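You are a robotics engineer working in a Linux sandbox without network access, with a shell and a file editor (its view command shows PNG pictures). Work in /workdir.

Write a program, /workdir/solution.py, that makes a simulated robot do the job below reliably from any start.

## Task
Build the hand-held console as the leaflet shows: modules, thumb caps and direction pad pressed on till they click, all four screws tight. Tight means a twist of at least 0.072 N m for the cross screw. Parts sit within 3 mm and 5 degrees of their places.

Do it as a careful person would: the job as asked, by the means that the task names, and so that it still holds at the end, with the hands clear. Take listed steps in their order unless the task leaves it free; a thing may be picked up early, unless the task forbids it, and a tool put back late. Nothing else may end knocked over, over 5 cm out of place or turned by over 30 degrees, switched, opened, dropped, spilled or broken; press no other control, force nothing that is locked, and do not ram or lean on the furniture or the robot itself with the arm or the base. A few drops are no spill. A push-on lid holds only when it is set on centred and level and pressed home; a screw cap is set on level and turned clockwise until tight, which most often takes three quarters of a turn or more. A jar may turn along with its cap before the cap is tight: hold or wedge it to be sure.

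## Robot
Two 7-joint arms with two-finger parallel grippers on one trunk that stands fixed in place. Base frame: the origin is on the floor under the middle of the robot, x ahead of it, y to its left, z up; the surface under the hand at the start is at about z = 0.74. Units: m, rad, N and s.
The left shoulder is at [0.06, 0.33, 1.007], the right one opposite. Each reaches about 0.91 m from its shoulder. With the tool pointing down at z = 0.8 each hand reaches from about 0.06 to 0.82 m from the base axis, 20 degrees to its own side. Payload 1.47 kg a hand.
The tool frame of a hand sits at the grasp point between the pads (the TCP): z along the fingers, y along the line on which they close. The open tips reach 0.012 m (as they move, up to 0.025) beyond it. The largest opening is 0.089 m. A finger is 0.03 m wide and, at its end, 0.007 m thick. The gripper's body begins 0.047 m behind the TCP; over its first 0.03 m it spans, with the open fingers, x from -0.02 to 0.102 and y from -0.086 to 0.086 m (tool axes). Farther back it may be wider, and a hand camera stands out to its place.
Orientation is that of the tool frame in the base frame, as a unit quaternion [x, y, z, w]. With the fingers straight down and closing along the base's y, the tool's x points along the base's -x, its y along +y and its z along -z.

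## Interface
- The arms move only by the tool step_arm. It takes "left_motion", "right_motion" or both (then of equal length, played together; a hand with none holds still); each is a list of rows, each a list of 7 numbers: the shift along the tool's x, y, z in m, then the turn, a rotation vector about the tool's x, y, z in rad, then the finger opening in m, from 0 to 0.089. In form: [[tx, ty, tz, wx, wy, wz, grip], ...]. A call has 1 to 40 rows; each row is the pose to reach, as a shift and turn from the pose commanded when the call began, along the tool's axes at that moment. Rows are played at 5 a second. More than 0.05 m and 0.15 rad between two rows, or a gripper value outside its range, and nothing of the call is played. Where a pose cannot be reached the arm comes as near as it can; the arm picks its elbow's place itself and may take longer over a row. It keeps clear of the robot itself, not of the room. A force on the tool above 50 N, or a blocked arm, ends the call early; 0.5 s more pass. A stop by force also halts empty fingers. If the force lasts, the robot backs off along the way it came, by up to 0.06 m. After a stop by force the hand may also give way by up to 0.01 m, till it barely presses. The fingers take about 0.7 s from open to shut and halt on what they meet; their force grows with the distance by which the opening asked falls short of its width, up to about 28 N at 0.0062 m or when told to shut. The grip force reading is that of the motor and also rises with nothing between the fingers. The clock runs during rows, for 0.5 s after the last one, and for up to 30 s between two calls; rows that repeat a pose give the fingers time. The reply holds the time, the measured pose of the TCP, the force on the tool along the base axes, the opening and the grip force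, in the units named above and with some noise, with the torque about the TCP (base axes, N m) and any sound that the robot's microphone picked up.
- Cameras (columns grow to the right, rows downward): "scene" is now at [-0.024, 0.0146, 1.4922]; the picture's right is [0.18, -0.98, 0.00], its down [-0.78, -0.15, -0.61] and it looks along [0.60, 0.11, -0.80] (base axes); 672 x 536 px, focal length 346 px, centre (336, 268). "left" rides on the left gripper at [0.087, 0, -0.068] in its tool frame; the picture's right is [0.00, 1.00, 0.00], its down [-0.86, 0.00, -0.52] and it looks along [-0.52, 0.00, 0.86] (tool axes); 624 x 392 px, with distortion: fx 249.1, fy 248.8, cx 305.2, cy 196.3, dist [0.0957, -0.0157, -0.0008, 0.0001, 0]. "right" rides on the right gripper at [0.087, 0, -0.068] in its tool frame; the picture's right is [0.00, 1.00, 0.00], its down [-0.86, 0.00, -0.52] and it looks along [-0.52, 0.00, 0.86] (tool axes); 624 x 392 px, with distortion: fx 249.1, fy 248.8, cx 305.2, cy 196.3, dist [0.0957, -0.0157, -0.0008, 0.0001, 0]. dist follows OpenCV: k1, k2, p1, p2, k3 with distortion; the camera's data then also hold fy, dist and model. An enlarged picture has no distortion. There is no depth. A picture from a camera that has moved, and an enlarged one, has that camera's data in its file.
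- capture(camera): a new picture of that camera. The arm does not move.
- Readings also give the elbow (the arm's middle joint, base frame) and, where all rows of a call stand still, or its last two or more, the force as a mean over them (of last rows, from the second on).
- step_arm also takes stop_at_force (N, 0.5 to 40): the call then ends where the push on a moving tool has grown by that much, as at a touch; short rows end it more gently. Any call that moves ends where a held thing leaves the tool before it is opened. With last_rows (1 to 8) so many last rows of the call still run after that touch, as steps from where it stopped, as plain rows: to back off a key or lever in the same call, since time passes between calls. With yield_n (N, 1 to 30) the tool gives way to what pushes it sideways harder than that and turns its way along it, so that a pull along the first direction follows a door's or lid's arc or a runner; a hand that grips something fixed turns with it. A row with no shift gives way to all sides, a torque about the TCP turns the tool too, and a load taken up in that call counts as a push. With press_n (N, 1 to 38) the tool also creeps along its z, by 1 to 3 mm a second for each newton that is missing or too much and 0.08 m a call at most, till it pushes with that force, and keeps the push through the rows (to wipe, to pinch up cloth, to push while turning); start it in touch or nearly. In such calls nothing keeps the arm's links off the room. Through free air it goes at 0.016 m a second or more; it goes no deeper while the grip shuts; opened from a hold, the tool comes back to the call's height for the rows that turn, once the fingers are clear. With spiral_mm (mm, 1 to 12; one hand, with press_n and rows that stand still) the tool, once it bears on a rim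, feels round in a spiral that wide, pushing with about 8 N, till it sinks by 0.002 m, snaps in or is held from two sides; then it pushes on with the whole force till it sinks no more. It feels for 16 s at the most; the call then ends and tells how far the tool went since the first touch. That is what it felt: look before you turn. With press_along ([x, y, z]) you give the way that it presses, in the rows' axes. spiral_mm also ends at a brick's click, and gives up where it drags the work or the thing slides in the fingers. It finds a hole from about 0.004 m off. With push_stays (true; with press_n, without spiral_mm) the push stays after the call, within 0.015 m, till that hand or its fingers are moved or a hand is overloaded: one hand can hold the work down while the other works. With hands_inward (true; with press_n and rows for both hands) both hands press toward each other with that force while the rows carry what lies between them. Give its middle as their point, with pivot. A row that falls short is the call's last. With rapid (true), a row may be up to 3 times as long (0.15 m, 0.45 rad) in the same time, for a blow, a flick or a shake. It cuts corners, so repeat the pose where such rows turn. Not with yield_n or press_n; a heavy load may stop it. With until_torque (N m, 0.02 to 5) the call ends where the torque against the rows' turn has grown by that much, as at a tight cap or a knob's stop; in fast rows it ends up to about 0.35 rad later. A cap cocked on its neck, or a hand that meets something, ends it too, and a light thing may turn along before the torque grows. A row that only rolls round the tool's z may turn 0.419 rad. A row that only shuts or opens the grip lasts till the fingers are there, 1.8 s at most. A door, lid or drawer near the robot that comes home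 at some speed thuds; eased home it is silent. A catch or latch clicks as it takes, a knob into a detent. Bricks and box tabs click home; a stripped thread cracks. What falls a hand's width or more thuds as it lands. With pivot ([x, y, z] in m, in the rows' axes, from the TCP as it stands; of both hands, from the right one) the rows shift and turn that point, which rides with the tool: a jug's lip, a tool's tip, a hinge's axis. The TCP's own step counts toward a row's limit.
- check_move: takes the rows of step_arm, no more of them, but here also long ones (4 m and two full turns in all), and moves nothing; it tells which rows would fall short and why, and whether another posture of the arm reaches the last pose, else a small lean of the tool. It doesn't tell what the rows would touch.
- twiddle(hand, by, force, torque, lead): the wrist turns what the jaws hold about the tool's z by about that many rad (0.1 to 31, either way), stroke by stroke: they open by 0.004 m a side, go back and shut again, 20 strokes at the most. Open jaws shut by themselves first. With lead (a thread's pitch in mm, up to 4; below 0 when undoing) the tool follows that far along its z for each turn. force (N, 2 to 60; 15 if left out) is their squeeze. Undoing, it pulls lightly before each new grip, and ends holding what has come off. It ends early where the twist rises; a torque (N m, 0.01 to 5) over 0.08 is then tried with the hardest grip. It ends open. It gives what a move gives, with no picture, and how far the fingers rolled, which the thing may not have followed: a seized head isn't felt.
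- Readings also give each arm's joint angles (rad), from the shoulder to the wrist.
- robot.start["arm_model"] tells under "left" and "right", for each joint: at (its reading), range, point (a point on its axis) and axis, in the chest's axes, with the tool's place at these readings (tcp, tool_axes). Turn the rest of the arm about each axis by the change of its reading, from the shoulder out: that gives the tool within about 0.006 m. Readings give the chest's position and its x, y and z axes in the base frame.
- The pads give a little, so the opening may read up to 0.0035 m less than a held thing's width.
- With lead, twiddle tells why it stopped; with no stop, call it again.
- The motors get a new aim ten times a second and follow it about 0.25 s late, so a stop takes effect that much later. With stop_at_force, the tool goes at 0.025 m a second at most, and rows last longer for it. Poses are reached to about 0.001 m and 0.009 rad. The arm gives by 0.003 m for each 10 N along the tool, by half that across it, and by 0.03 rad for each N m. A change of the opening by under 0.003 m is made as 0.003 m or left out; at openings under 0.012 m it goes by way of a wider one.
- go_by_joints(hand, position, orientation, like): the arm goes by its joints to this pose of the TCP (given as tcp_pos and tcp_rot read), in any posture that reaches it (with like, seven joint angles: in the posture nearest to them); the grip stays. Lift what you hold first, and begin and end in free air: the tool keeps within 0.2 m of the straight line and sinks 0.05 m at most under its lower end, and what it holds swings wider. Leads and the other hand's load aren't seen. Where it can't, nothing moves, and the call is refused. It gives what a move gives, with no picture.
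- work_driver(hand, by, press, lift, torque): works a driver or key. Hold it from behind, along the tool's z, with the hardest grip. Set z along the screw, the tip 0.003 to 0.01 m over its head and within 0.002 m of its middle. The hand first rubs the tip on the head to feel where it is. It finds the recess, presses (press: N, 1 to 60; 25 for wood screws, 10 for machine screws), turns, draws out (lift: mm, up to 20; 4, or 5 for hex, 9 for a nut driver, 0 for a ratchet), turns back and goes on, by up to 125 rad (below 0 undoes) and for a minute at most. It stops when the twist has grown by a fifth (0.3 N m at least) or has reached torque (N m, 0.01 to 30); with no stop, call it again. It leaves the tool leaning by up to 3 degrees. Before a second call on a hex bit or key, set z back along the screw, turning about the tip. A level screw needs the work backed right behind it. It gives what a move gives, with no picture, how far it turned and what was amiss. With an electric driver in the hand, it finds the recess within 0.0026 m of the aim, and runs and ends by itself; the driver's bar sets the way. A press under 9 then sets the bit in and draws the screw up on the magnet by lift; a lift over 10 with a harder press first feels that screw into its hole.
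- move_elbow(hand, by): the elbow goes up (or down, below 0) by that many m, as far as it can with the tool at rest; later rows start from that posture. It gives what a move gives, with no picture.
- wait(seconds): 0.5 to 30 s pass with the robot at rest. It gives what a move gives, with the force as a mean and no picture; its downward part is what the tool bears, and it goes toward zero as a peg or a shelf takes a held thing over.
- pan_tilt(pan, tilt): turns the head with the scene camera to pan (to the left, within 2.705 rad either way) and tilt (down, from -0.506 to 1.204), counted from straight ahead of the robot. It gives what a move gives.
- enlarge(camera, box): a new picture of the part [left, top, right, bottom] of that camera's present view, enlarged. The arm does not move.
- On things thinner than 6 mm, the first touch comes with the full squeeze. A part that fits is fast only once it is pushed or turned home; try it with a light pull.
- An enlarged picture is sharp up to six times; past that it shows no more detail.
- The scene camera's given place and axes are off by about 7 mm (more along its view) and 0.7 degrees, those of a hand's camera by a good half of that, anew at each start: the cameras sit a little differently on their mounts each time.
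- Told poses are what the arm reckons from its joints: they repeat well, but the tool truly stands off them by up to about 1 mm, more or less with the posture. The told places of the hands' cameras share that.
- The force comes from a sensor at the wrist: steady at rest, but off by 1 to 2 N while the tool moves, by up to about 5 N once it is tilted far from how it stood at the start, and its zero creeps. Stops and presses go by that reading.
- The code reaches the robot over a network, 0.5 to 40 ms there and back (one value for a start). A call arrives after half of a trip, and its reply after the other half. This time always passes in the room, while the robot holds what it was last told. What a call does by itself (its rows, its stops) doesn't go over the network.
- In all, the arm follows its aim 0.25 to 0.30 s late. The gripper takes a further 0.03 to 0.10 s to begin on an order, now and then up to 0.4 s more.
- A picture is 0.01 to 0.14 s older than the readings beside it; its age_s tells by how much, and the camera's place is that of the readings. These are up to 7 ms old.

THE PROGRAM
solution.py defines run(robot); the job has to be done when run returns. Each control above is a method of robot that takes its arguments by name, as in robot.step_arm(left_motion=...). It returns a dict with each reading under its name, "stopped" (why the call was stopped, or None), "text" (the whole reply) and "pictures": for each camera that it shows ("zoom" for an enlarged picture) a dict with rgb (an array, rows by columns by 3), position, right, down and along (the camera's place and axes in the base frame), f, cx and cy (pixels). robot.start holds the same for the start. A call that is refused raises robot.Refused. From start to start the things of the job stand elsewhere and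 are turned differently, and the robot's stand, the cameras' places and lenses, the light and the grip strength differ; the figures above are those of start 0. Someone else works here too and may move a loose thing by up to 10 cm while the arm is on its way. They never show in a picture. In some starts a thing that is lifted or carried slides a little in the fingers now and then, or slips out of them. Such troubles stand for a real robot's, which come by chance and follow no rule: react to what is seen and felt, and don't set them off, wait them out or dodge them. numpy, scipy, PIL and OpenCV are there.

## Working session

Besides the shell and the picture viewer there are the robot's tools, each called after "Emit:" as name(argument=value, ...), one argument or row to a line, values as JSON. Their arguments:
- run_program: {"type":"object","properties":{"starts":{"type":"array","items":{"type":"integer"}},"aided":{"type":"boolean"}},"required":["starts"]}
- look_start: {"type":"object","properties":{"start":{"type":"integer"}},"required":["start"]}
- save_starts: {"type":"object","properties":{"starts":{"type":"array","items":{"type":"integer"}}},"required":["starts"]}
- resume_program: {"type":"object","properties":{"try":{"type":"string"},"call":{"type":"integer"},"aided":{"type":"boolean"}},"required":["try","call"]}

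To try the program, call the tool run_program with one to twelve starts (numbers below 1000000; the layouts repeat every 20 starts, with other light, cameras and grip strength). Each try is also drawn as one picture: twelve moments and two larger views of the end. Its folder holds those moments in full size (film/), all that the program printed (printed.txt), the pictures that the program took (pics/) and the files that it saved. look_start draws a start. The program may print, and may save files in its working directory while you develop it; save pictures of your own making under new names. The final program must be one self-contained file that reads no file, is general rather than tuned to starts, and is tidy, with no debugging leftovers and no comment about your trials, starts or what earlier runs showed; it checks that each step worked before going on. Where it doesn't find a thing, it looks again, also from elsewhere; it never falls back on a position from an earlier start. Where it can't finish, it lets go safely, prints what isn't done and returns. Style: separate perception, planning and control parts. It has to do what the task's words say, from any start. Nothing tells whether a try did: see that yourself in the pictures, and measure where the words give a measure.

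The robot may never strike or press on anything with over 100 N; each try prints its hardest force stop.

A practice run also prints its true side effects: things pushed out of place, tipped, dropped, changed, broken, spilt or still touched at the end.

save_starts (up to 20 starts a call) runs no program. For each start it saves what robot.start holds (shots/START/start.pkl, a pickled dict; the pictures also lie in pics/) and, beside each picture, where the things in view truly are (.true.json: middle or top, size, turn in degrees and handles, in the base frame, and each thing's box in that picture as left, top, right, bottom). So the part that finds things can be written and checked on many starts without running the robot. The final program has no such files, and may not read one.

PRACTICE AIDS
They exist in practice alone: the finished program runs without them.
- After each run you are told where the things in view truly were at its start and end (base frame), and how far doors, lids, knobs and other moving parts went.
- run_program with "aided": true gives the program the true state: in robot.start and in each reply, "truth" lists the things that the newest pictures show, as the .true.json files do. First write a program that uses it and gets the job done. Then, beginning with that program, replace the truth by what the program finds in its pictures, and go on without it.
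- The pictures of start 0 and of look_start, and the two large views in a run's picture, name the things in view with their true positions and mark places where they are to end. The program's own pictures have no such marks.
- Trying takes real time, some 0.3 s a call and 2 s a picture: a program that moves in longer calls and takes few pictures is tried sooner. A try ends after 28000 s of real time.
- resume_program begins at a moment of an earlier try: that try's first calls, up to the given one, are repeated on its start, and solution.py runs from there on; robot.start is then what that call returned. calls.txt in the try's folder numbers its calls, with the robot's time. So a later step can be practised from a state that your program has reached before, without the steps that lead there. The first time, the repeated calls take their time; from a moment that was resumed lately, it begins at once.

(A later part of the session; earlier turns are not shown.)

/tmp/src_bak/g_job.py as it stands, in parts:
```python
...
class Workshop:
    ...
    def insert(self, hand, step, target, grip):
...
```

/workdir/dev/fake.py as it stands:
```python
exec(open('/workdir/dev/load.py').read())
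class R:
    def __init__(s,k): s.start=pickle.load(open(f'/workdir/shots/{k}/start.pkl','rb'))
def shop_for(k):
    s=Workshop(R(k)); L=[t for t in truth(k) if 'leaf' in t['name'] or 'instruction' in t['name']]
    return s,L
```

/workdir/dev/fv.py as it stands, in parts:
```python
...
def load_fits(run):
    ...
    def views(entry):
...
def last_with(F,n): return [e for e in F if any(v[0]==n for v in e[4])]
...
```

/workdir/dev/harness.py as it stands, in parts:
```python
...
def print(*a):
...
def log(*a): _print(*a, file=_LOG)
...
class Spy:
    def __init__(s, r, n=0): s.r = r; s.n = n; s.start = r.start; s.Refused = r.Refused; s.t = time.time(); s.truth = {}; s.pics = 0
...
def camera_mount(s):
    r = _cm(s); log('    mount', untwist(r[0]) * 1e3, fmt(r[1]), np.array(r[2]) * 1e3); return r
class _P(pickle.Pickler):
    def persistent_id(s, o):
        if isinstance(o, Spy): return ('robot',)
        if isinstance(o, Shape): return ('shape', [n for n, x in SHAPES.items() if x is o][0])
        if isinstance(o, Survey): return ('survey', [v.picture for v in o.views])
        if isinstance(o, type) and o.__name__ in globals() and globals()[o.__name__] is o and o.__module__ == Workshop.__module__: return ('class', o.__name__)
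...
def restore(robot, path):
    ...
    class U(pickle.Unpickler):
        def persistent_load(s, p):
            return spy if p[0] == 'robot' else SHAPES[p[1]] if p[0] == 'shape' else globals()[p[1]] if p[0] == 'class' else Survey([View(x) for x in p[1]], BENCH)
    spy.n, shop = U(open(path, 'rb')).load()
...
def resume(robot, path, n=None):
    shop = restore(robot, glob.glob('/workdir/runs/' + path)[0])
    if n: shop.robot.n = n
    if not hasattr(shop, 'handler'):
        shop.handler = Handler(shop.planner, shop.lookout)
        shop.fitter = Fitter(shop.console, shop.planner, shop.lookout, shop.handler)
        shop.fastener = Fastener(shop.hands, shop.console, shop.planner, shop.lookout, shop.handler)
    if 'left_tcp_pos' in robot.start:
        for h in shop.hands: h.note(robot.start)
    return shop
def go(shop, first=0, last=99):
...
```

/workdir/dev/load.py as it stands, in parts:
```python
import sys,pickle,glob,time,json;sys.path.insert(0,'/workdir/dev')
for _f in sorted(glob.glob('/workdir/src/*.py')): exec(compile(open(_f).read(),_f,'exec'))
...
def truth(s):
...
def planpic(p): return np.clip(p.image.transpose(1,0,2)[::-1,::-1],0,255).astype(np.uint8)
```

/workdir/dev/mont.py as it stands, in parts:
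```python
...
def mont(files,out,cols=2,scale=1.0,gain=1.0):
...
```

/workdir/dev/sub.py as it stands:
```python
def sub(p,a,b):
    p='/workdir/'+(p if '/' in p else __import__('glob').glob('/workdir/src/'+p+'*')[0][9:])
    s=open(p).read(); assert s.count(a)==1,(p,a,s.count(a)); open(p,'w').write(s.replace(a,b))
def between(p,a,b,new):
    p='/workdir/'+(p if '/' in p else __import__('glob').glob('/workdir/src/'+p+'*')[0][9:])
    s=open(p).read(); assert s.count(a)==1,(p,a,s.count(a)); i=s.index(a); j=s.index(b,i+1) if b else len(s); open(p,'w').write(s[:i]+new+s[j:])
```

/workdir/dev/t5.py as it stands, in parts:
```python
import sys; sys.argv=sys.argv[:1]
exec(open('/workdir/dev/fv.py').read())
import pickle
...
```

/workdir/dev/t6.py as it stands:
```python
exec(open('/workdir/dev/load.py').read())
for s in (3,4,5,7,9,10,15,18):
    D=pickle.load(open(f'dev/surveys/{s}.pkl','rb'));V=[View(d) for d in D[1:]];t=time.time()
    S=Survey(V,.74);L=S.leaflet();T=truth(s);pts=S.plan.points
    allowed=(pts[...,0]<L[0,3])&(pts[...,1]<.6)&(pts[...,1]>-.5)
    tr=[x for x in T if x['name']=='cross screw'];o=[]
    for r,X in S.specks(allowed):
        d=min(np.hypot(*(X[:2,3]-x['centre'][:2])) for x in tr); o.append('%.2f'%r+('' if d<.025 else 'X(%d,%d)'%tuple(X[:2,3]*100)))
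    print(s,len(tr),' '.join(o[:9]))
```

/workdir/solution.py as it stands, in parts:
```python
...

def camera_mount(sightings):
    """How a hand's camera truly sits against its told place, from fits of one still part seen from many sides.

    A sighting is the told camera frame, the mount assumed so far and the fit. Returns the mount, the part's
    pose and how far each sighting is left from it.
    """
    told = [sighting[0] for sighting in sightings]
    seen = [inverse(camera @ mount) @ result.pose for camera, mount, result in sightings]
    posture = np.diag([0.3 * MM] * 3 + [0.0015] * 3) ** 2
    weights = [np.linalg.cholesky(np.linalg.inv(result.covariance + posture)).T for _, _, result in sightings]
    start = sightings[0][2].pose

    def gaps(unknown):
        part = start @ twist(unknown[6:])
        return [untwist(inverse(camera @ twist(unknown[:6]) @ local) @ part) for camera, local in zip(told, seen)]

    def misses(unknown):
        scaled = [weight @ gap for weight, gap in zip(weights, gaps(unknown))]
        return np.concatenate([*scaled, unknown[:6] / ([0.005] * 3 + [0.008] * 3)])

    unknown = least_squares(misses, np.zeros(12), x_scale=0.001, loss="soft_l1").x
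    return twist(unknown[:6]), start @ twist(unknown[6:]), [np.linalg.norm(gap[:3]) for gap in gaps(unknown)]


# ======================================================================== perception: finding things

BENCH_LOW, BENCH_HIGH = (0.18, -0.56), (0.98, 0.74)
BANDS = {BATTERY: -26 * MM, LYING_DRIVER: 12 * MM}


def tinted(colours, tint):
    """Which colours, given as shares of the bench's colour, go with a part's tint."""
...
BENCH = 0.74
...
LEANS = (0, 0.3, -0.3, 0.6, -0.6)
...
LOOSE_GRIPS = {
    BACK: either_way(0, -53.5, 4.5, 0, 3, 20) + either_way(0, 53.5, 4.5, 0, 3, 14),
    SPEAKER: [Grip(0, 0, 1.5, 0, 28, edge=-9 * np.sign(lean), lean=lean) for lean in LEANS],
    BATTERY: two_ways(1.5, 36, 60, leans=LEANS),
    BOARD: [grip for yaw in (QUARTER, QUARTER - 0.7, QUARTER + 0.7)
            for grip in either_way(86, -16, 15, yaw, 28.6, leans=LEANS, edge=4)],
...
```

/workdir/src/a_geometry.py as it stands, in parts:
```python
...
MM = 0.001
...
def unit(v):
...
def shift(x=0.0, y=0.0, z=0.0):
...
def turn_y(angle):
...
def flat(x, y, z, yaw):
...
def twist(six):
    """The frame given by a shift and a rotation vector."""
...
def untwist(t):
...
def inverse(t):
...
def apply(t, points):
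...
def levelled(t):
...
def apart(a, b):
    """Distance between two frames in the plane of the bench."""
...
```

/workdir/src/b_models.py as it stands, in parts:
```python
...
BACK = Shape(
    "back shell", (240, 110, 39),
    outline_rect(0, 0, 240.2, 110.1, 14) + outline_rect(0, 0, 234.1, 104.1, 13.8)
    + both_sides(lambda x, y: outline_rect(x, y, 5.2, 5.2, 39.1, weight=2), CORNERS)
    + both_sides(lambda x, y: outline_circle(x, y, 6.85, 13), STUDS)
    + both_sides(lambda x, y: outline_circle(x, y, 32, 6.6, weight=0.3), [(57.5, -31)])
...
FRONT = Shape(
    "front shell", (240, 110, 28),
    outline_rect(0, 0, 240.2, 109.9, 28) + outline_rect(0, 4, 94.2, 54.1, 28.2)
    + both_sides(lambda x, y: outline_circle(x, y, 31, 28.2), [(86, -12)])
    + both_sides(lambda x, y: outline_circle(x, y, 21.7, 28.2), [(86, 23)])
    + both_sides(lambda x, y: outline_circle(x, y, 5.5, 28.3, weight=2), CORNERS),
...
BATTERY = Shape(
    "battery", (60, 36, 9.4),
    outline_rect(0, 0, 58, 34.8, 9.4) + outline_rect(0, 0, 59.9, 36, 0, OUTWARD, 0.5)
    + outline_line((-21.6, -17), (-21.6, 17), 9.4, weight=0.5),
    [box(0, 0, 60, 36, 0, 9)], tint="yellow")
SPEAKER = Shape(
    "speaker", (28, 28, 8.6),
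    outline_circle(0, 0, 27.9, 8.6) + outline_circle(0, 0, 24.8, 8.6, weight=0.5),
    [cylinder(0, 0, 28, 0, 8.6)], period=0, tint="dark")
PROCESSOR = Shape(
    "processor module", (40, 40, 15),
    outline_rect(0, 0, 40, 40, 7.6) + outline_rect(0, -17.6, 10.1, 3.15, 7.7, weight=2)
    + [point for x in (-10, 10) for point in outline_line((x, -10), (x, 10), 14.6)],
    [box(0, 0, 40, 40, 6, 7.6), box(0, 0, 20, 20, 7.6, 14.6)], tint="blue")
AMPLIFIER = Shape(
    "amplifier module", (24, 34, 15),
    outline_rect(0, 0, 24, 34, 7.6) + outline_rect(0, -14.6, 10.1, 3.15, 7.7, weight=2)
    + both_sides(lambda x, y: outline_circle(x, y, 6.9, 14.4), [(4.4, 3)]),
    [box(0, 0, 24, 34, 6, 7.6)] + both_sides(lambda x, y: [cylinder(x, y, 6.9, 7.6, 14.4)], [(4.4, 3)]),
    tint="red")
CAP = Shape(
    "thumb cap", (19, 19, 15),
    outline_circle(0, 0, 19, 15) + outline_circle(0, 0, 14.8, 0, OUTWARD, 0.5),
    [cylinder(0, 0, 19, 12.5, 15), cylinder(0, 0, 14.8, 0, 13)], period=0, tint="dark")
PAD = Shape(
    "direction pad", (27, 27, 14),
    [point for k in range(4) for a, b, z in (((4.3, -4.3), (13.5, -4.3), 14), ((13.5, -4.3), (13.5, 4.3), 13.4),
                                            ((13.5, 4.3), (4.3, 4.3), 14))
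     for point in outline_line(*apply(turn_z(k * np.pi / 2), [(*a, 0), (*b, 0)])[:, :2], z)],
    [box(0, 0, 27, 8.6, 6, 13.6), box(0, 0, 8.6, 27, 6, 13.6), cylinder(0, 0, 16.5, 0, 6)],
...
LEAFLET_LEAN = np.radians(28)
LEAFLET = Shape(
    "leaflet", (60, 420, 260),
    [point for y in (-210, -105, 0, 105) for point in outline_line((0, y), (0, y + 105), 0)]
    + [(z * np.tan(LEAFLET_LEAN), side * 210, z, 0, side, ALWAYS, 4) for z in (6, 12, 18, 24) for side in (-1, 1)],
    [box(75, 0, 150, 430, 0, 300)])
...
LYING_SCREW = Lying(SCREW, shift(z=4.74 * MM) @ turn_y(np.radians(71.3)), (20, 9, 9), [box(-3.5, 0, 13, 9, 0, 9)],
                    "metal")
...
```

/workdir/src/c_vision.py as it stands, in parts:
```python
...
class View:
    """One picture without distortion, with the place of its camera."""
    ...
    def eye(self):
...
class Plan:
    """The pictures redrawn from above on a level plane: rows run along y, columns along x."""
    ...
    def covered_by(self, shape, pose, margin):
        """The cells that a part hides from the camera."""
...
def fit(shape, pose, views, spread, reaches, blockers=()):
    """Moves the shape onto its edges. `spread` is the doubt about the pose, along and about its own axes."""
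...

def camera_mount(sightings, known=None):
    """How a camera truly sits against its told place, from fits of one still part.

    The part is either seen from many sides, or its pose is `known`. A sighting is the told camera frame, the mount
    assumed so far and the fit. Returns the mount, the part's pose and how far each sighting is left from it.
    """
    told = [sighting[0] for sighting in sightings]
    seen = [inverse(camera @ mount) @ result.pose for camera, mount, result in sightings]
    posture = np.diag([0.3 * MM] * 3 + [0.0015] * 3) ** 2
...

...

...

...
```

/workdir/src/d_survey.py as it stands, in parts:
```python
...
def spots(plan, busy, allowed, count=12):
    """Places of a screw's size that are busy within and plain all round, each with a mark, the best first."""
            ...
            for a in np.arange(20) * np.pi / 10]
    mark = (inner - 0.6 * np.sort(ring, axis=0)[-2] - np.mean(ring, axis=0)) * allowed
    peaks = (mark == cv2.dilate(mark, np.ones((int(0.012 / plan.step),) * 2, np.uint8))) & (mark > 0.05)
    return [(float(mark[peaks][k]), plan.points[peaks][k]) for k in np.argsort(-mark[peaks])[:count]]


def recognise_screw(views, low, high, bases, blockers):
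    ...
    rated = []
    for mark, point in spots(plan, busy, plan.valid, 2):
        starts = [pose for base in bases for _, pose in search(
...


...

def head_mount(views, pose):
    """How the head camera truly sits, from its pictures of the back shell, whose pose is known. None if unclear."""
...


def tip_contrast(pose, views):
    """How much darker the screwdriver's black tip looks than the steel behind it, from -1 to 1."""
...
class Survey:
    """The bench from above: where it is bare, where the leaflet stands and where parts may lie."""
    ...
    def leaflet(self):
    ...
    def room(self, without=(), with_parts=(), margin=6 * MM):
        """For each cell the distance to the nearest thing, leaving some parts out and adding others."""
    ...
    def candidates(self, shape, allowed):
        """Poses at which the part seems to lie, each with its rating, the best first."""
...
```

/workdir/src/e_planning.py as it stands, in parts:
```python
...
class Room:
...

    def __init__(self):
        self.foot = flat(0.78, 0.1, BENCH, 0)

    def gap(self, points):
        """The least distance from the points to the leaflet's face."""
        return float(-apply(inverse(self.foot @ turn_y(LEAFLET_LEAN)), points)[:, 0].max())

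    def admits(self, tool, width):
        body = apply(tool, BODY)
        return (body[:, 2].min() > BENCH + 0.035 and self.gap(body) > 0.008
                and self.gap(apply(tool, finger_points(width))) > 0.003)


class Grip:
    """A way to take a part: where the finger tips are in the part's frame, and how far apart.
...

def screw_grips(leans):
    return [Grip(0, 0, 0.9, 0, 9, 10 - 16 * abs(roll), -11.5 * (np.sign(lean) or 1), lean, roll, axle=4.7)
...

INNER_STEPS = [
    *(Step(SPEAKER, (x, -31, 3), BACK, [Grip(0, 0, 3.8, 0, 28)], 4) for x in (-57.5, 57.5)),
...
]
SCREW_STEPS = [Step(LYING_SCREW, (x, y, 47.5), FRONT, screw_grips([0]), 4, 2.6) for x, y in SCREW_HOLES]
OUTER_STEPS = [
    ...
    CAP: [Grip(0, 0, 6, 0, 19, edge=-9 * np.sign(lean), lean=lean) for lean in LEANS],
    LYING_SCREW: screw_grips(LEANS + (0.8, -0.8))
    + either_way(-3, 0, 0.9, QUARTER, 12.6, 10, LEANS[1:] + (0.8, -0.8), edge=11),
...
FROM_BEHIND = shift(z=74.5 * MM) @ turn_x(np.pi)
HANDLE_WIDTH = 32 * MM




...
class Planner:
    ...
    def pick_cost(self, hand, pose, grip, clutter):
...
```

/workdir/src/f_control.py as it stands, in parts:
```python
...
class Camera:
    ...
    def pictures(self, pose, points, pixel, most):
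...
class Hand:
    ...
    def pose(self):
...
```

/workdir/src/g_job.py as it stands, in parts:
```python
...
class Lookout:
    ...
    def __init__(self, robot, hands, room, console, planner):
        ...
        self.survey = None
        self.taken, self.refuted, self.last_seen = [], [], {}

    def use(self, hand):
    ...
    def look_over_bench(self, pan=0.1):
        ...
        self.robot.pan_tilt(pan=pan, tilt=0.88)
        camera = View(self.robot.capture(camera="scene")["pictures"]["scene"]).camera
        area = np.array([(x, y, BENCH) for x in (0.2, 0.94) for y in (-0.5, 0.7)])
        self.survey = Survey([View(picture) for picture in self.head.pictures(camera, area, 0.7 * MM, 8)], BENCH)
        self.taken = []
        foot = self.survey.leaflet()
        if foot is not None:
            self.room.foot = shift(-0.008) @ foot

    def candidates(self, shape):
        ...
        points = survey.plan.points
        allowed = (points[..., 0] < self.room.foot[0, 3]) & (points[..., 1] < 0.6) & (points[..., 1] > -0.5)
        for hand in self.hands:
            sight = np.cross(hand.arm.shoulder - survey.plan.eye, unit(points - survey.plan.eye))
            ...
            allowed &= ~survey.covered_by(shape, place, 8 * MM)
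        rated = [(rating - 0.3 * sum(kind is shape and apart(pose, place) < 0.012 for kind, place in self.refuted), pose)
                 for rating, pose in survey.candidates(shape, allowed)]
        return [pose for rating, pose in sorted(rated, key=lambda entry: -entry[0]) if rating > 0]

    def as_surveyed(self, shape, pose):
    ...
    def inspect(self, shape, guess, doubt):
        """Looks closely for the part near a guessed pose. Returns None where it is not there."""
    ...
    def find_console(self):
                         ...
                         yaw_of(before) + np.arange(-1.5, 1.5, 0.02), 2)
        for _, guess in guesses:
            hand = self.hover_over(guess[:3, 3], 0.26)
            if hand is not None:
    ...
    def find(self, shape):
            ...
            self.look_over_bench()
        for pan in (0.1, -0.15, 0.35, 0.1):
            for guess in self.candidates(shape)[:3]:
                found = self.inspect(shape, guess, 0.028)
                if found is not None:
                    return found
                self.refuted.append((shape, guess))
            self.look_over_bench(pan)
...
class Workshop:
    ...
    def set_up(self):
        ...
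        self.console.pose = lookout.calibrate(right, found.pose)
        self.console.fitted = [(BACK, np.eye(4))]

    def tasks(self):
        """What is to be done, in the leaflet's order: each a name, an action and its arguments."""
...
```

View /workdir/pics/m.png

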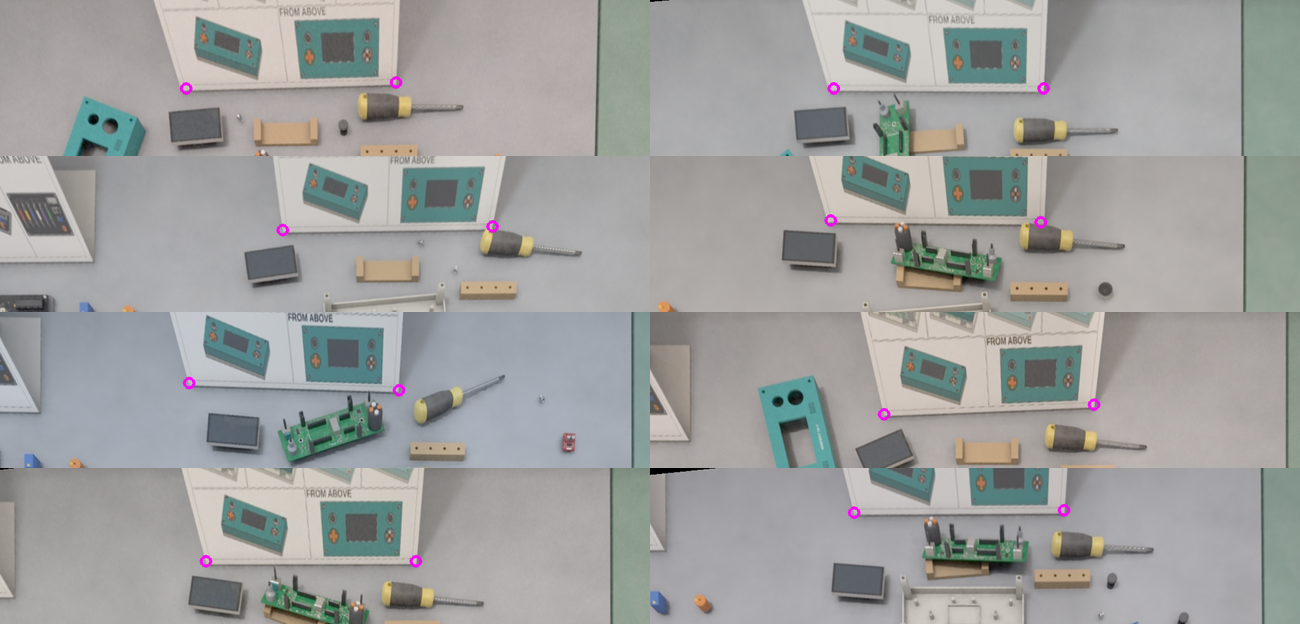

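```bash
cd /workdir; cat > /tmp/e.py <<'EOF'
import sys; sys.path.insert(0,'dev')
from sub import *
between('c_','def camera_mount(sightings, known=None):',None,'''def camera_mount(sightings):
    """How a hand's camera truly sits against its told place, from fits of one still part seen from many sides.

    A sighting is the told camera frame, the mount assumed so far and the fit. Returns the mount, the part's
    pose and how far each sighting is left from it.
    """
    told = [sighting[0] for sighting in sightings]
    seen = [inverse(camera @ mount) @ result.pose for camera, mount, result in sightings]
    posture = np.diag([0.3 * MM] * 3 + [0.0015] * 3) ** 2
    weights = [np.linalg.cholesky(np.linalg.inv(result.covariance + posture)).T for _, _, result in sightings]
    start = sightings[0][2].pose

    def gaps(unknown):
        part = start @ twist(unknown[6:])
        return [untwist(inverse(camera @ twist(unknown[:6]) @ local) @ part) for camera, local in zip(told, seen)]

    def misses(unknown):
        scaled = [weight @ gap for weight, gap in zip(weights, gaps(unknown))]
        return np.concatenate([*scaled, unknown[:6] / ([0.005] * 3 + [0.008] * 3)])

    unknown = least_squares(misses, np.zeros(12), x_scale=0.001, loss="soft_l1").x
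    return twist(unknown[:6]), start @ twist(unknown[6:]), [np.linalg.norm(gap[:3]) for gap in gaps(unknown)]


def head_mount(landmarks):
    """How the head camera truly sits. A landmark is its told frame, a point in its own axes and that point's true place."""
    def misses(unknown):
        gaps = [np.cross(unit(seen), apply(inverse(told @ twist(unknown)), place)) / 0.002 for told, seen, place in landmarks]
        return np.concatenate([*(gap / (1 + gap @ gap / 4) ** 0.25 for gap in gaps), unknown / ([0.007] * 3 + [0.01] * 3)])
    return twist(least_squares(misses, np.zeros(6), x_scale=0.001).x)
''')
between('d_','def head_mount(views, pose):','def tip_contrast','')
sub('g_','''        self.taken, self.refuted, self.last_seen = [], [], {}
''','''        self.taken, self.refuted, self.landmarks, self.last_seen = [], [], [], {}
''')
sub('g_','''        camera = View(self.robot.capture(camera="scene")["pictures"]["scene"]).camera
''','''        mount = head_mount(self.landmarks)
        camera = View(self.robot.capture(camera="scene")["pictures"]["scene"], mount).camera
''')
sub('g_','''        self.survey = Survey([View(picture) for picture in self.head.pictures(camera, area, 0.7 * MM, 8)], BENCH)
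''','''        pictures = self.head.pictures(camera, area, 0.7 * MM, 8)
        self.survey = Survey([View(picture, mount) for picture in pictures], BENCH)
''')
sub('g_','''            self.room.foot = shift(-0.008) @ foot
''','''            self.room.foot, self.room.half_width = shift(-0.004 if len(self.landmarks) > 3 else -0.009) @ foot, 0.225
''')
sub('g_','''        allowed = (points[..., 0] < self.room.foot[0, 3]) & (points[..., 1] < 0.6) & (points[..., 1] > -0.5)
''','''        allowed = (self.room.gaps(points) > -0.008) & (points[..., 1] < 0.6) & (points[..., 1] > -0.5)
''')
sub('g_','''        for pan in (0.1, -0.15, 0.35, 0.1):
            for guess in self.candidates(shape)[:3]:
                found = self.inspect(shape, guess, 0.028)
                if found is not None:
                    return found
''','''        if shape is LYING_SCREW and any(kind is not shape for kind, _ in self.taken):
            self.look_over_bench()
        for pan in (-0.15, 0.35, 0.1):
            for guess in self.candidates(shape)[:3]:
                found = self.inspect(shape, guess, 0.028 if self.landmarks else 0.045)
                if found is not None:
                    view = self.survey.views[0]
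                    self.landmarks.append((view.told, apply(inverse(view.camera), guess[:3, 3]), found.pose[:3, 3]))
                    return found
''')
between('e_','''    def __init__(self):
        self.foot = flat(0.78''','    def admits(','''    def __init__(self):
        self.foot, self.half_width = flat(0.78, 0.1, BENCH, 0), 2.0

    def gaps(self, points):
        """How far the points are in front of the leaflet's face, or beside it."""
        local = apply(inverse(self.foot @ turn_y(LEAFLET_LEAN)), points)
        return np.maximum(-local[..., 0], np.abs(local[..., 1]) - self.half_width)

    def gap(self, points):
        return float(self.gaps(points).min())

''')
sub('g_','''        self.console.fitted = [(BACK, np.eye(4))]
''','''        self.console.fitted = [(BACK, np.eye(4))]
        lookout.look_over_bench()
''')
EOF
python3 /tmp/e.py
sed -i "s/if isinstance(o, Survey): return ('survey', \[v.picture for v in o.views\])/if isinstance(o, Survey): return ('survey', [v.picture for v in o.views], o.views[0].mount)/; s/Survey(\[View(x) for x in p\[1\]\], BENCH)/Survey([View(x, *p[2:]) for x in p[1]], BENCH)/" dev/harness.py
python3 - <<'EOF'
import sys; sys.path.insert(0,'/workdir/dev')
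from sub import *
sub('dev/harness.py',"    if 'left_tcp_pos' in robot.start:","""    if not hasattr(shop.lookout, 'landmarks'): shop.lookout.landmarks = []; shop.lookout.room.half_width = 0.225
    if 'left_tcp_pos' in robot.start:""")
sub('dev/harness.py',"class _P(","""_hm = head_mount
def head_mount(l):
    r = _hm(l); log('    head', untwist(r) * 1e3, len(l)); return r
class _P(""")
EOF
cat > dev/t8.py <<'EOF'
exec(open('/workdir/dev/load.py').read())
NAMES={'beige back shell':BACK,'round speaker':SPEAKER,'silver flat battery':BATTERY,'blue processor module':PROCESSOR,'red amplifier module':AMPLIFIER,'teal front shell':FRONT,'black thumb cap':CAP,'orange direction pad':PAD}
for s in (3,4,5,7,9,10,15,18):
    D=pickle.load(open(f'dev/surveys/{s}.pkl','rb'));V=[View(d) for d in D[1:]];T=truth(s);t=time.time()
    S=Survey(V,.74);L=S.leaflet();allowed=S.plan.points[...,0]<L[0,3];LM=[]
    for n,sh in NAMES.items():
        tr=[x for x in T if x['name']==n]
        for r,X2 in S.candidates(sh,allowed)[:len(tr)]:
            p=min((np.array(x['centre'][:2]) for x in tr),key=lambda p:np.linalg.norm(X2[:2,3]-p))
            if np.linalg.norm(X2[:2,3]-p)<.04: LM.append((V[0].told,apply(inverse(V[0].told),X2[:3,3]),np.r_[p,.74]))
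    o=[]
    for k in (0,1,4,7):
        M=head_mount(LM[:k]);e=[]
        for told,seen,p in LM:
            c=told@M;r=c[:3,:3]@seen;q=c[:3,3]+r*(.74-c[2,3])/r[2];e.append(np.linalg.norm(q-p)*1e3)
        o.append('%d: %.0f/%.0f'%(k,np.mean(e),max(e)))
    print(s,*o)
EOF
python3 dev/t8.py
```

```text
3 0: 7/11 1: 8/11 4: 3/7 7: 1/5
4 0: 14/18 1: 5/8 4: 1/1 7: 1/1
5 0: 16/19 1: 3/4 4: 1/2 7: 1/2
7 0: 11/14 1: 2/3 4: 1/2 7: 1/1
9 0: 3/6 1: 2/5 4: 1/2 7: 0/1
10 0: 4/10 1: 5/8 4: 2/4 7: 1/2
15 0: 4/7 1: 4/9 4: 2/7 7: 1/6
18 0: 16/18 1: 3/5 4: 1/2 7: 1/1
```

```bash
cd /workdir; cat > dev/t9.py <<'EOF'
exec(open('/workdir/dev/fake.py').read())
s,_=shop_for(0)
for (x,y),foot in (((.765,-.036),(.79,.1)),((.807,-.102),(.832,-.04)),((.751,-.172),(.832,-.04)),((.819,-.349),(.832,.15)),((.742,.075),(.78,.1)),((.766,-.432),(.8,.1))):
    s.planner.room.foot=flat(foot[0]-.004,foot[1],.74,0);s.planner.room.half_width=.225;o=[]
    for yaw in np.radians(np.arange(0,360,30)):
        best=(np.inf,'')
        for h in s.hands:
            for g in LOOSE_GRIPS[LYING_SCREW]:
                c=s.planner.pick_cost(h,flat(x,y,.74,yaw),g,None)
                if c<best[0]: best=(c,'%s%.0f/%.1f'%(h.side[0],g.width*1e3,g.slant))
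        o.append('%.1f%s'%best)
    print((x,y),*o)
EOF
time python3 dev/t9.py
```

```text
(0.765, -0.036) 1.4l9/0.6 1.7r9/0.6 1.9r13/0.8 1.4l13/0.6 2.5r13/0.8 inf inf inf 1.9r13/0.8 1.4l13/0.6 2.0l9/0.8 1.5r9/0.6
(0.807, -0.102) 1.4r9/0.6 1.6r9/0.6 1.9r13/0.8 1.4r13/0.6 2.3r13/0.8 inf inf inf 1.9r13/0.8 1.4r13/0.6 2.3r13/0.8 1.4r9/0.6
(0.751, -0.172) 0.6r9/0.3 0.7r9/0.3 0.7r13/0.3 0.4r9/0.1 0.4r9/0.1 0.5r9/0.1 1.0r13/0.3 0.9r13/0.3 0.5r9/0.1 0.4r9/0.1 0.7r13/0.3 0.7r9/0.3
(0.819, -0.349) 0.6r9/0.3 0.7r9/0.3 0.9r13/0.3 0.6r13/0.3 1.1r13/0.3 1.1r9/0.3 inf 1.2r9/0.3 1.0r13/0.3 0.6r13/0.3 0.9r13/0.3 0.7r9/0.3
(0.742, 0.075) 1.4r9/0.6 1.4r9/0.6 1.4r9/0.6 1.2l13/0.3 0.8l13/0.3 1.9r13/0.8 1.2l9/0.3 0.6l9/0.1 2.0l13/0.3 1.2l13/0.3 0.8l13/0.3 1.8l9/0.6
(0.766, -0.432) 0.6r9/0.3 0.7r9/0.1 0.4r9/0.1 0.4r9/0.1 0.5r9/0.1 0.8r13/0.3 1.5r13/0.3 0.5r9/0.1 0.4r9/0.1 0.4r9/0.1 0.5r9/0.1 0.7r9/0.3
real	0m8.479s
user	0m8.267s
sys	0m0.120s
```

```bash
cd /workdir; cat > /tmp/e.py <<'EOF'
import sys; sys.path.insert(0,'dev')
from sub import *
between('e_','def screw_grips(leans):','INNER_STEPS','''def screw_grips(leans, yaws):
    return [Grip(0, 0, 0.9, yaw, 9, 10 - 16 * abs(roll), -11.5 * (np.sign(lean) or 1), lean, roll, axle=4.7)
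            for yaw in yaws for lean in leans for roll in (0, 0.12, -0.12)]


''')
sub('e_','screw_grips([0])','screw_grips([0], [0])')
sub('e_','screw_grips(LEANS + (0.8, -0.8))','screw_grips(LEANS + (0.8, -0.8), (0, np.pi))')
sub('e_','''HANDLE_WIDTH = 32 * MM


''','''HANDLE_WIDTH = 32 * MM
''')
EOF
python3 /tmp/e.py; python3 dev/t9.py; cat > dev/m2.py <<'EOF'
def main(robot):
    shop = resume(robot, '033*/ck_10.pkl')
    go(shop, 11)
EOF
./mk m2
```

```text
(0.765, -0.036) 1.4l9/0.6 1.7r9/0.6 1.9r13/0.8 1.4l13/0.6 2.0l9/0.8 1.5r9/0.6 1.4l9/0.6 1.7r9/0.6 1.9r13/0.8 1.4l13/0.6 2.0l9/0.8 1.5r9/0.6
(0.807, -0.102) 1.4r9/0.6 1.6r9/0.6 1.9r13/0.8 1.4r13/0.6 2.3r13/0.8 1.4r9/0.6 1.4r9/0.6 1.6r9/0.6 1.9r13/0.8 1.4r13/0.6 2.3r13/0.8 1.4r9/0.6
(0.751, -0.172) 0.6r9/0.3 0.7r9/0.3 0.5r9/0.1 0.4r9/0.1 0.4r9/0.1 0.5r9/0.1 0.6r9/0.3 0.7r9/0.3 0.5r9/0.1 0.4r9/0.1 0.4r9/0.1 0.5r9/0.1
(0.819, -0.349) 0.6r9/0.3 0.7r9/0.3 0.9r13/0.3 0.6r13/0.3 1.0r9/0.3 0.7r9/0.3 0.6r9/0.3 0.7r9/0.3 1.0r13/0.3 0.6r13/0.3 0.9r13/0.3 0.7r9/0.3
(0.742, 0.075) 1.2l9/0.3 0.6l9/0.1 1.4r9/0.6 1.2l13/0.3 0.8l13/0.3 1.8l9/0.6 1.2l9/0.3 0.6l9/0.1 1.4r9/0.6 1.2l13/0.3 0.8l13/0.3 1.8l9/0.6
(0.766, -0.432) 0.6r9/0.3 0.5r9/0.1 0.4r9/0.1 0.4r9/0.1 0.5r9/0.1 0.7r9/0.3 0.6r9/0.3 0.5r9/0.1 0.4r9/0.1 0.4r9/0.1 0.5r9/0.1 0.7r9/0.3
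```

Emit:
resume_program(
  try="033_start0",
  call=777,
)

```text
start 0: the program ran to its end; ended at 1018 s after 168 calls; force stops 0; side effects: none; picture: runs/034_start0/film.png
truly, at the start (base frame, m): beige back shell middle [0.573, 0.107, 0.76], turned -92.0 degrees; silver flat battery middle [0.385, -0.046, 0.745], turned 127.0 degrees; green main board middle [0.687, 0.122, 0.77], turned -90.0 degrees; black screen middle [0.632, 0.345, 0.757], turned -59.0 degrees; teal front shell middle [0.445, 0.411, 0.754], turned -63.0 degrees; round speaker middle [0.665, -0.201, 0.744], turned 134.0 degrees; round speaker middle [0.461, -0.31, 0.744], turned 36.0 degrees; blue processor module middle [0.424, 0.12, 0.747], turned -41.0 degrees; red amplifier module middle [0.542, -0.322, 0.747], turned -96.0 degrees; black thumb cap middle [0.591, -0.218, 0.748], turned -160.0 degrees; black thumb cap middle [0.413, -0.238, 0.748], turned -40.0 degrees; orange direction pad middle [0.518, -0.083, 0.747], turned 12.0 degrees; cross screw middle [0.656, -0.18, 0.744], turned 110.0 degrees; cross screw middle [0.765, -0.036, 0.744], turned -73.0 degrees; cross screw middle [0.606, -0.064, 0.744], turned 72.0 degrees; screw block middle [0.654, -0.085, 0.747], turned -90.0 degrees
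truly, at the end (base frame, m): beige back shell middle [0.569, 0.11, 0.76], turned -92.0 degrees; green main board middle [0.573, 0.11, 0.769], turned -92.0 degrees; black screen middle [0.573, 0.111, 0.774], turned -92.0 degrees; teal front shell middle [0.569, 0.11, 0.769], turned -92.0 degrees; black thumb cap middle [0.591, -0.218, 0.748], turned -160.0 degrees; black thumb cap middle [0.413, -0.238, 0.748], turned -40.0 degrees; orange direction pad middle [0.518, -0.083, 0.747], turned 12.0 degrees; cross screw middle [0.527, 0.222, 0.785], turned -48.0 degrees; cross screw middle [0.612, -0.002, 0.785], turned 77.0 degrees; processor chip middle [0.524, 0.715, 0.749], turned -90.0 degrees; black memory chip middle [0.524, 0.63, 0.745], turned 0.0 degrees; panel trestle middle [0.514, -0.787, 0.755], turned -90.0 degrees
setback: the screw is no longer where it was
setback: the console is not to be seen
setback: the console is not to be seen
setback: the console is not to be seen
setback: the console is not to be seen
FAILED 11 fit the screw
```

```bash
cd /workdir; ./lg 034 . 40 190
```

```text
TASK 11 fit the screw
> install screw [97s]
> find screw [97s]
> inspect screw (978.0 -400.4 740.0 yaw 0.0) [98s]
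 recognise screw [784, 785] (993.7 -447.9 739.4 yaw 0.4) q0.57 s30 rating 0.27 moved 
> inspect screw (974.4 -378.8 740.0 yaw 0.0) [103s]
 recognise screw [787, 788] (993.6 -428.0 739.3 yaw -0.9) q0.60 s29 rating 0.10 moved 
> inspect screw (823.2 -124.4 740.0 yaw 0.0) [105s]
 recognise screw [792, 793] (817.8 -68.6 739.2 yaw 119.9) q0.52 s44 rating 0.14 moved 
> look_over_bench [108s]
 head [0. 0. 0. 0. 0. 0.] 0
> inspect screw (962.4 -261.2 740.0 yaw 0.0) [114s]
 recognise screw [807, 808] (991.8 -216.9 739.6 yaw 3.3) q0.43 s18 rating 0.26 moved 
> inspect screw (810.0 -117.2 740.0 yaw 0.0) [117s]
 recognise screw [812, 813] (847.5 -55.1 739.5 yaw -0.3) q0.53 s23 rating 0.44 moved 
 best_turn screw [814] (847.7 -55.0 739.7 yaw -0.8) q0.55 s24 rating 0.55 moved [ 0.2 0.11 0.16 0. 0. -10.42]
> inspect screw (859.2 -146.0 740.0 yaw 0.0) [120s]
 recognise screw [818, 819] (906.9 -97.9 739.3 yaw 83.9) q0.48 s18 rating 0.13 moved 
> look_over_bench [123s]
 head [0. 0. 0. 0. 0. 0.] 0
> inspect screw (368.4 126.4 740.0 yaw 0.0) [129s]
 recognise screw [832, 833] (316.1 88.4 740.0 yaw -157.7) q0.08 s3 rating 0.00 moved 
> inspect screw (972.0 -465.2 740.0 yaw 0.0) [131s]
 recognise screw [839, 840] (913.4 -488.1 739.5 yaw -88.6) q0.61 s27 rating 0.43 moved 
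 best_turn screw [841] (913.2 -488.0 739.6 yaw -87.1) q0.69 s31 rating 0.69 moved [-0.09 -0.19 0.08 0. 0. 25.73]
> to_seat way inf 
> look_over_bench [136s]
 head [ 4.64 10.03 -2.89 -20.76 14.53 17.07] 1
> to_relay way 12.13 right w13 slant 0.80 to (408.0 -132.0 740.0 yaw 30.0)
> pick screw way 12.13 right w13 slant 0.80 to (408.0 -132.0 740.0 yaw 30.0) [152s]
 track screw [857] (915.8 -489.1 739.5 yaw -91.9) q0.45 s20 moved [ 1.27 2.5 -0.1 0. 0. -82.43]
setback: the screw is no longer where it was
> take_stock [156s]
> clear_hands [156s]
> look_over_bench [156s]
 head [ 4.64 10.03 -2.89 -20.76 14.53 17.07] 1
> find_console [163s]
 track front shell [874, 875] (555.4 108.7 753.8 yaw -102.0 tilt 0.4) q0.20 s165 moved [ -26.12 22.84 -1.2 2.3 -6.59 -158.04]
 track front shell [877, 878] (484.2 110.4 754.4 yaw -90.4 tilt 0.1) q0.10 s77 moved [-22.79 -18.79 -0.54 -1.61 -0.68 65.28]
setback: the console is not to be seen
```

```bash
cd /workdir; cat > dev/t4.py <<'EOF'
import sys; A=sys.argv[1:]; sys.argv=sys.argv[:1]
exec(open('/workdir/dev/fv.py').read())
F,views=load_fits(A[0]);ims=[]
for n in map(int,A[1:]):
    e=last_with(F,n)[0]; vs=views(e); c=e[2][:2,3]
    p=Plan(vs,c-.025,c+.025,.744,.15*MM)
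    im=planpic(p).copy(); cv2.putText(im,str(n),(5,20),0,.6,(255,255,0),2); ims.append(im)
mont(ims,'/workdir/pics/m.png',4,1)
EOF
python3 dev/t4.py 034 784 812 839 807
```

```text
(no output)
```

View /workdir/pics/m.png

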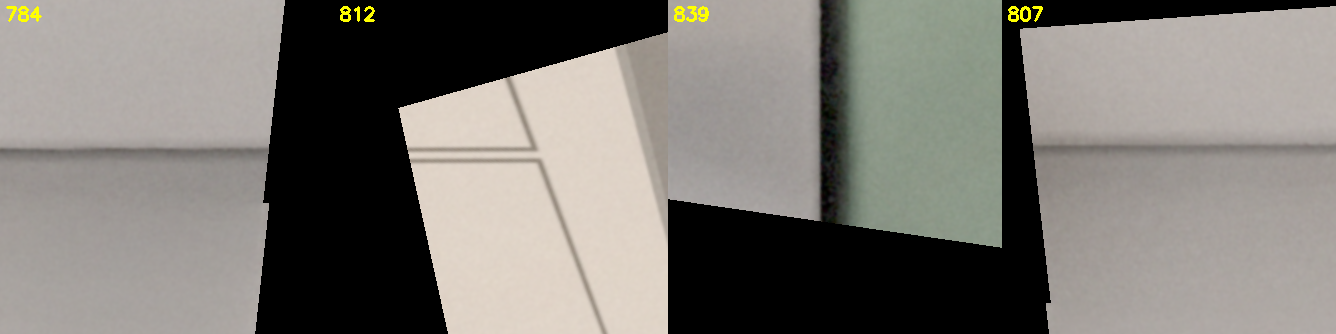

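```bash
cd /workdir; cat > /tmp/e.py <<'EOF'
import sys; sys.path.insert(0,'dev')
from sub import *
sub('d_','''    mark = (inner - 0.6 * np.sort(ring, axis=0)[-2] - np.mean(ring, axis=0)) * allowed
''','''    in_sight = cv2.distanceTransform(np.pad(plan.valid, 1).astype(np.uint8), cv2.DIST_L2, 3)[1:-1, 1:-1] * plan.step
    mark = (inner - 0.6 * np.sort(ring, axis=0)[-2] - np.mean(ring, axis=0)) * allowed * (in_sight > 13 * MM)
''')
sub('d_','spots(plan, busy, plan.valid, 2)','spots(plan, busy, True, 2)')
sub('g_','''        allowed = (self.room.gaps(points) > -0.008) & (points[..., 1] < 0.6) & (points[..., 1] > -0.5)
''','''        allowed = (points[..., 0] < 0.9) & (points[..., 1] < 0.6) & (points[..., 1] > -0.47)
        allowed &= ~survey.covered_by(LEAFLET, shift(0.008) @ self.room.foot, 0)
''')
sub('g_','''                    view = self.survey.views[0]
                    self.landmarks.append((view.told, apply(inverse(view.camera), guess[:3, 3]), found.pose[:3, 3]))
                    return found
''','''                    view = self.survey.views[0]
                    if shape.radius > 0.012:
                        self.landmarks.append((view.told, apply(inverse(view.camera), guess[:3, 3]), found.pose[:3, 3]))
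                    return found
''')
sub('g_','''        for _, guess in guesses:
''','''        for _, guess in guesses[:1] + [(0, levelled(before))] + guesses[1:]:
''')
sub('g_','0.028 if self.landmarks else 0.045','0.045 if shape is BACK else 0.028')
EOF
python3 /tmp/e.py; sed -i 's/pts\[...,0\]<L\[0,3\])&(pts\[...,1\]<.6)&(pts\[...,1\]>-.5)/pts[...,0]<.9)\&(pts[...,1]<.6)\&(pts[...,1]>-.47)\&~S.covered_by(LEAFLET,L,0)/' dev/t6.py; python3 dev/t6.py; ./mk m2
```

```text
3 4 0.77X(40,9) 0.75 0.74X(42,28) 0.72 0.68X(39,25) 0.68X(38,12) 0.63X(26,49) 0.57 0.53
4 4 0.68X(30,18) 0.58X(34,17) 0.57 0.55X(27,48) 0.49X(46,22) 0.47 0.36 0.32 0.29X(20,42)
5 4 0.73X(59,-12) 0.65 0.49 0.47X(61,2) 0.47X(58,5) 0.44X(26,47) 0.41X(78,-10) 0.38X(69,-14) 0.30X(62,-9)
7 4 0.59X(26,50) 0.35 0.32X(29,55) 0.20X(57,27) 0.19X(87,-6) 0.19X(26,59) 0.18X(26,42) 0.18X(28,44) 0.16X(57,-17)
9 4 0.59X(27,47) 0.51X(52,5) 0.38 0.38 0.35X(51,8) 0.32X(28,50) 0.31X(39,13) 0.25 0.23X(65,-9)
10 4 0.81X(54,15) 0.69 0.64X(57,0) 0.60 0.58 0.55X(54,-3) 0.51X(57,12) 0.43X(63,-5) 0.38X(27,47)
15 4 0.71 0.70 0.67X(38,25) 0.67X(27,48) 0.62 0.59X(41,22) 0.54 0.49X(54,22) 0.42X(56,19)
18 4 0.59X(29,49) 0.34X(67,20) 0.31X(32,52) 0.29 0.28X(56,22) 0.27X(24,40) 0.20 0.20X(33,46) 0.19X(35,50)
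```

Emit:
resume_program(
  try="033_start0",
  call=777,
)

```text
start 0: the program ran to its end; ended at 1260 s after 459 calls; force stops 0; side effects: none; picture: runs/035_start0/film.png
truly, at the start (base frame, m): beige back shell middle [0.573, 0.107, 0.76], turned -92.0 degrees; silver flat battery middle [0.385, -0.046, 0.745], turned 127.0 degrees; green main board middle [0.687, 0.122, 0.77], turned -90.0 degrees; black screen middle [0.632, 0.345, 0.757], turned -59.0 degrees; teal front shell middle [0.445, 0.411, 0.754], turned -63.0 degrees; round speaker middle [0.665, -0.201, 0.744], turned 134.0 degrees; round speaker middle [0.461, -0.31, 0.744], turned 36.0 degrees; blue processor module middle [0.424, 0.12, 0.747], turned -41.0 degrees; red amplifier module middle [0.542, -0.322, 0.747], turned -96.0 degrees; black thumb cap middle [0.591, -0.218, 0.748], turned -160.0 degrees; black thumb cap middle [0.413, -0.238, 0.748], turned -40.0 degrees; orange direction pad middle [0.518, -0.083, 0.747], turned 12.0 degrees; cross screw middle [0.656, -0.18, 0.744], turned 110.0 degrees; cross screw middle [0.765, -0.036, 0.744], turned -73.0 degrees; cross screw middle [0.606, -0.064, 0.744], turned 72.0 degrees; screw block middle [0.654, -0.085, 0.747], turned -90.0 degrees
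truly, at the end (base frame, m): beige back shell middle [0.57, 0.109, 0.76], turned -91.0 degrees; green main board middle [0.574, 0.109, 0.769], turned -91.0 degrees; black screen middle [0.574, 0.109, 0.774], turned -91.0 degrees; teal front shell middle [0.57, 0.109, 0.769], turned -91.0 degrees; black thumb cap middle [0.591, -0.218, 0.748], turned -160.0 degrees; black thumb cap middle [0.413, -0.238, 0.748], turned -40.0 degrees; orange direction pad middle [0.518, -0.083, 0.747], turned 12.0 degrees; cross screw middle [0.521, 0.0, 0.785], turned -33.0 degrees; cross screw middle [0.765, -0.036, 0.744], turned -73.0 degrees; cross screw middle [0.613, -0.002, 0.785], turned 77.0 degrees; processor chip middle [0.524, 0.715, 0.749], turned -90.0 degrees; black memory chip middle [0.524, 0.63, 0.745], turned 0.0 degrees; panel trestle middle [0.514, -0.787, 0.755], turned -90.0 degrees
setback: no screw is to be seen
setback: no screw is to be seen
setback: no screw is to be seen
setback: no hand can bring the screw to its place
setback: no screw is to be seen
setback: no screw is to be seen
FAILED 12 fit the screw
```

```bash
cd /workdir; ./lg 035 . 75 170 | grep -v "^ head\|recognise.*rating 0.[012]"
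```

```text
TASK 11 fit the screw
> install screw [1s]
> find screw [1s]
> inspect screw (823.2 -124.4 740.0 yaw 0.0) [1s]
> inspect screw (849.6 -138.8 740.0 yaw 0.0) [6s]
> inspect screw (474.0 62.8 740.0 yaw 0.0) [8s]
> look_over_bench [10s]
> inspect screw (806.4 -116.0 740.0 yaw 0.0) [16s]
> inspect screw (864.0 -148.4 740.0 yaw 0.0) [19s]
> inspect screw (480.0 202.0 740.0 yaw 0.0) [21s]
> look_over_bench [24s]
> inspect screw (366.0 122.8 740.0 yaw 0.0) [30s]
> inspect screw (292.8 319.6 740.0 yaw 0.0) [33s]
> inspect screw (236.4 256.0 740.0 yaw 0.0) [35s]
> look_over_bench [36s]
setback: no screw is to be seen
> take_stock [42s]
> clear_hands [42s]
> look_over_bench [42s]
> find_console [48s]
 track front shell [868, 869] (570.7 108.8 754.3 yaw -91.7 tilt 0.1) q0.96 s764 moved [ 0.02 1.94 -0.7 1.24 -1.36 2.47]
> install screw [51s]
> find screw [51s]
> inspect screw (837.6 -132.8 740.0 yaw 0.0) [51s]
> inspect screw (490.8 -278.0 740.0 yaw 0.0) [54s]
> inspect screw (550.8 264.4 740.0 yaw 0.0) [56s]
> look_over_bench [58s]
> inspect screw (477.6 179.2 740.0 yaw 0.0) [64s]
> inspect screw (885.6 -159.2 740.0 yaw 0.0) [66s]
> inspect screw (648.0 -182.0 740.0 yaw 0.0) [69s]
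 recognise screw [907, 908] (653.7 -181.9 739.7 yaw -110.4) q0.91 s81 rating 0.91 moved 
 best_turn screw [909] (653.7 -181.9 739.9 yaw -110.0) q0.99 s44 rating 0.99 moved [0.01 0.1 0.19 0. 0. 7.16]
> to_seat way 0.55 right w9 slant 0.00 to (518.7 2.8 786.3 yaw 133.3 tilt 71.2)
> pick screw way 0.55 right w9 slant 0.00 to (518.7 2.8 786.3 yaw 133.3 tilt 71.2) [72s]
 track screw [912] (653.9 -182.7 740.2 yaw -109.0) q0.99 s43 moved [ 0.66 0.36 0.33 0. 0. 17.53]
 settle_fit screw [912, 916] (653.9 -182.3 739.1 yaw -109.9) q0.94 s72 moved [ -0.33 -0.12 -1.08 0. 0. -16.7 ]
 settle_fit screw [916] (653.7 -182.5 739.4 yaw -113.1) q1.00 s34 moved [ 0.25 -0.09 0.25 0. 0. -55.53]
 held_fit screw [928] (537.5 -17.6 828.9 yaw 133.8 tilt 71.1) q0.83 s33 moved [-0.92 0.05 0.76 -2.01 -0.83 -6. ]
 track front shell [929, 930] (569.4 109.9 754.1 yaw -92.3 tilt 0.3) q0.86 s72 moved [ -1.12 -1.31 -0.11 -4.91 -1.18 -10.38]
 held_fit screw [933] (516.8 5.8 794.5 yaw 132.5 tilt 71.8) q0.82 s33 moved [-0.86 -0.06 0.78 -1.7 -0.64 -5.14]
 settle_fit front shell [929, 930, 934, 935] (569.2 110.0 754.4 yaw -92.1) q0.81 s105 moved [-0.02 -0.24 0.25 -0.71 0.15 2.86]
short by -1.15
 track front shell [944, 945, 947, 948] (567.7 110.7 753.9 yaw -91.4 tilt 0.6) q0.68 s138 moved [-0.67 -1.51 -0.48 -0.73 11.22 12.59]
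 seated_fit screw [944, 945, 947, 948] (519.6 0.4 787.5 yaw 133.6) q0.92 s158 moved [-0.45 0. 1.28 11.14 30.66 0.03]
seated screw [-0.45 0. 1.28 11.14 30.66 0.03] 0.92
CHECKPOINT 11 call 948
TASK 12 fit the screw
> install screw [93s]
> find screw [93s]
> inspect screw (398.4 -146.0 740.0 yaw 0.0) [94s]
> inspect screw (450.0 313.6 740.0 yaw 0.0) [95s]
> look_over_bench [99s]
> inspect screw (477.6 88.0 740.0 yaw 0.0) [104s]
> inspect screw (480.0 156.4 740.0 yaw 0.0) [106s]
> look_over_bench [108s]
> inspect screw (252.0 82.0 740.0 yaw 0.0) [114s]
> inspect screw (475.2 49.6 740.0 yaw 0.0) [116s]
> inspect screw (283.2 212.8 740.0 yaw 0.0) [118s]
> look_over_bench [119s]
setback: no screw is to be seen
> take_stock [125s]
> clear_hands [125s]
> look_over_bench [125s]
> find_console [130s]
```

```bash
cd /workdir; cat > /tmp/e.py <<'EOF'
import sys; sys.path.insert(0,'dev')
from sub import *
sub('g_','''shift(0.008) @ self.room.foot, 0)''','''shift(0.02) @ self.room.foot, 0.012)''')
sub('g_','''        rated = [(rating - 0.3 * sum(kind is shape and apart(pose, place) < 0.012 for kind, place in self.refuted), pose)
                 for rating, pose in survey.candidates(shape, allowed)]
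        return [pose for rating, pose in sorted(rated, key=lambda entry: -entry[0]) if rating > 0]
''','''        rated = [(rating * 0.4 ** sum(kind is shape and apart(pose, place) < 0.015 for kind, place in self.refuted), pose)
                 for rating, pose in survey.candidates(shape, allowed)]
        return [pose for _, pose in sorted(rated, key=lambda entry: -entry[0])]
''')
EOF
python3 /tmp/e.py; cat > dev/m2.py <<'EOF'
def main(robot):
    shop = resume(robot, '035*/ck_11.pkl')
    shop.lookout.refuted = []
    go(shop, 12)
EOF
./mk m2; grep -n "no hand" -B8 runs/035*/log.txt | grep -v '  #' | cut -c1-200
```

```text
274-> to_seat way inf 
275-> look_over_bench [187s]
280-    head [0. 0. 0. 0. 0. 0.] 0
281-> to_relay way inf 
282:setback: no hand can bring the screw to its place
```

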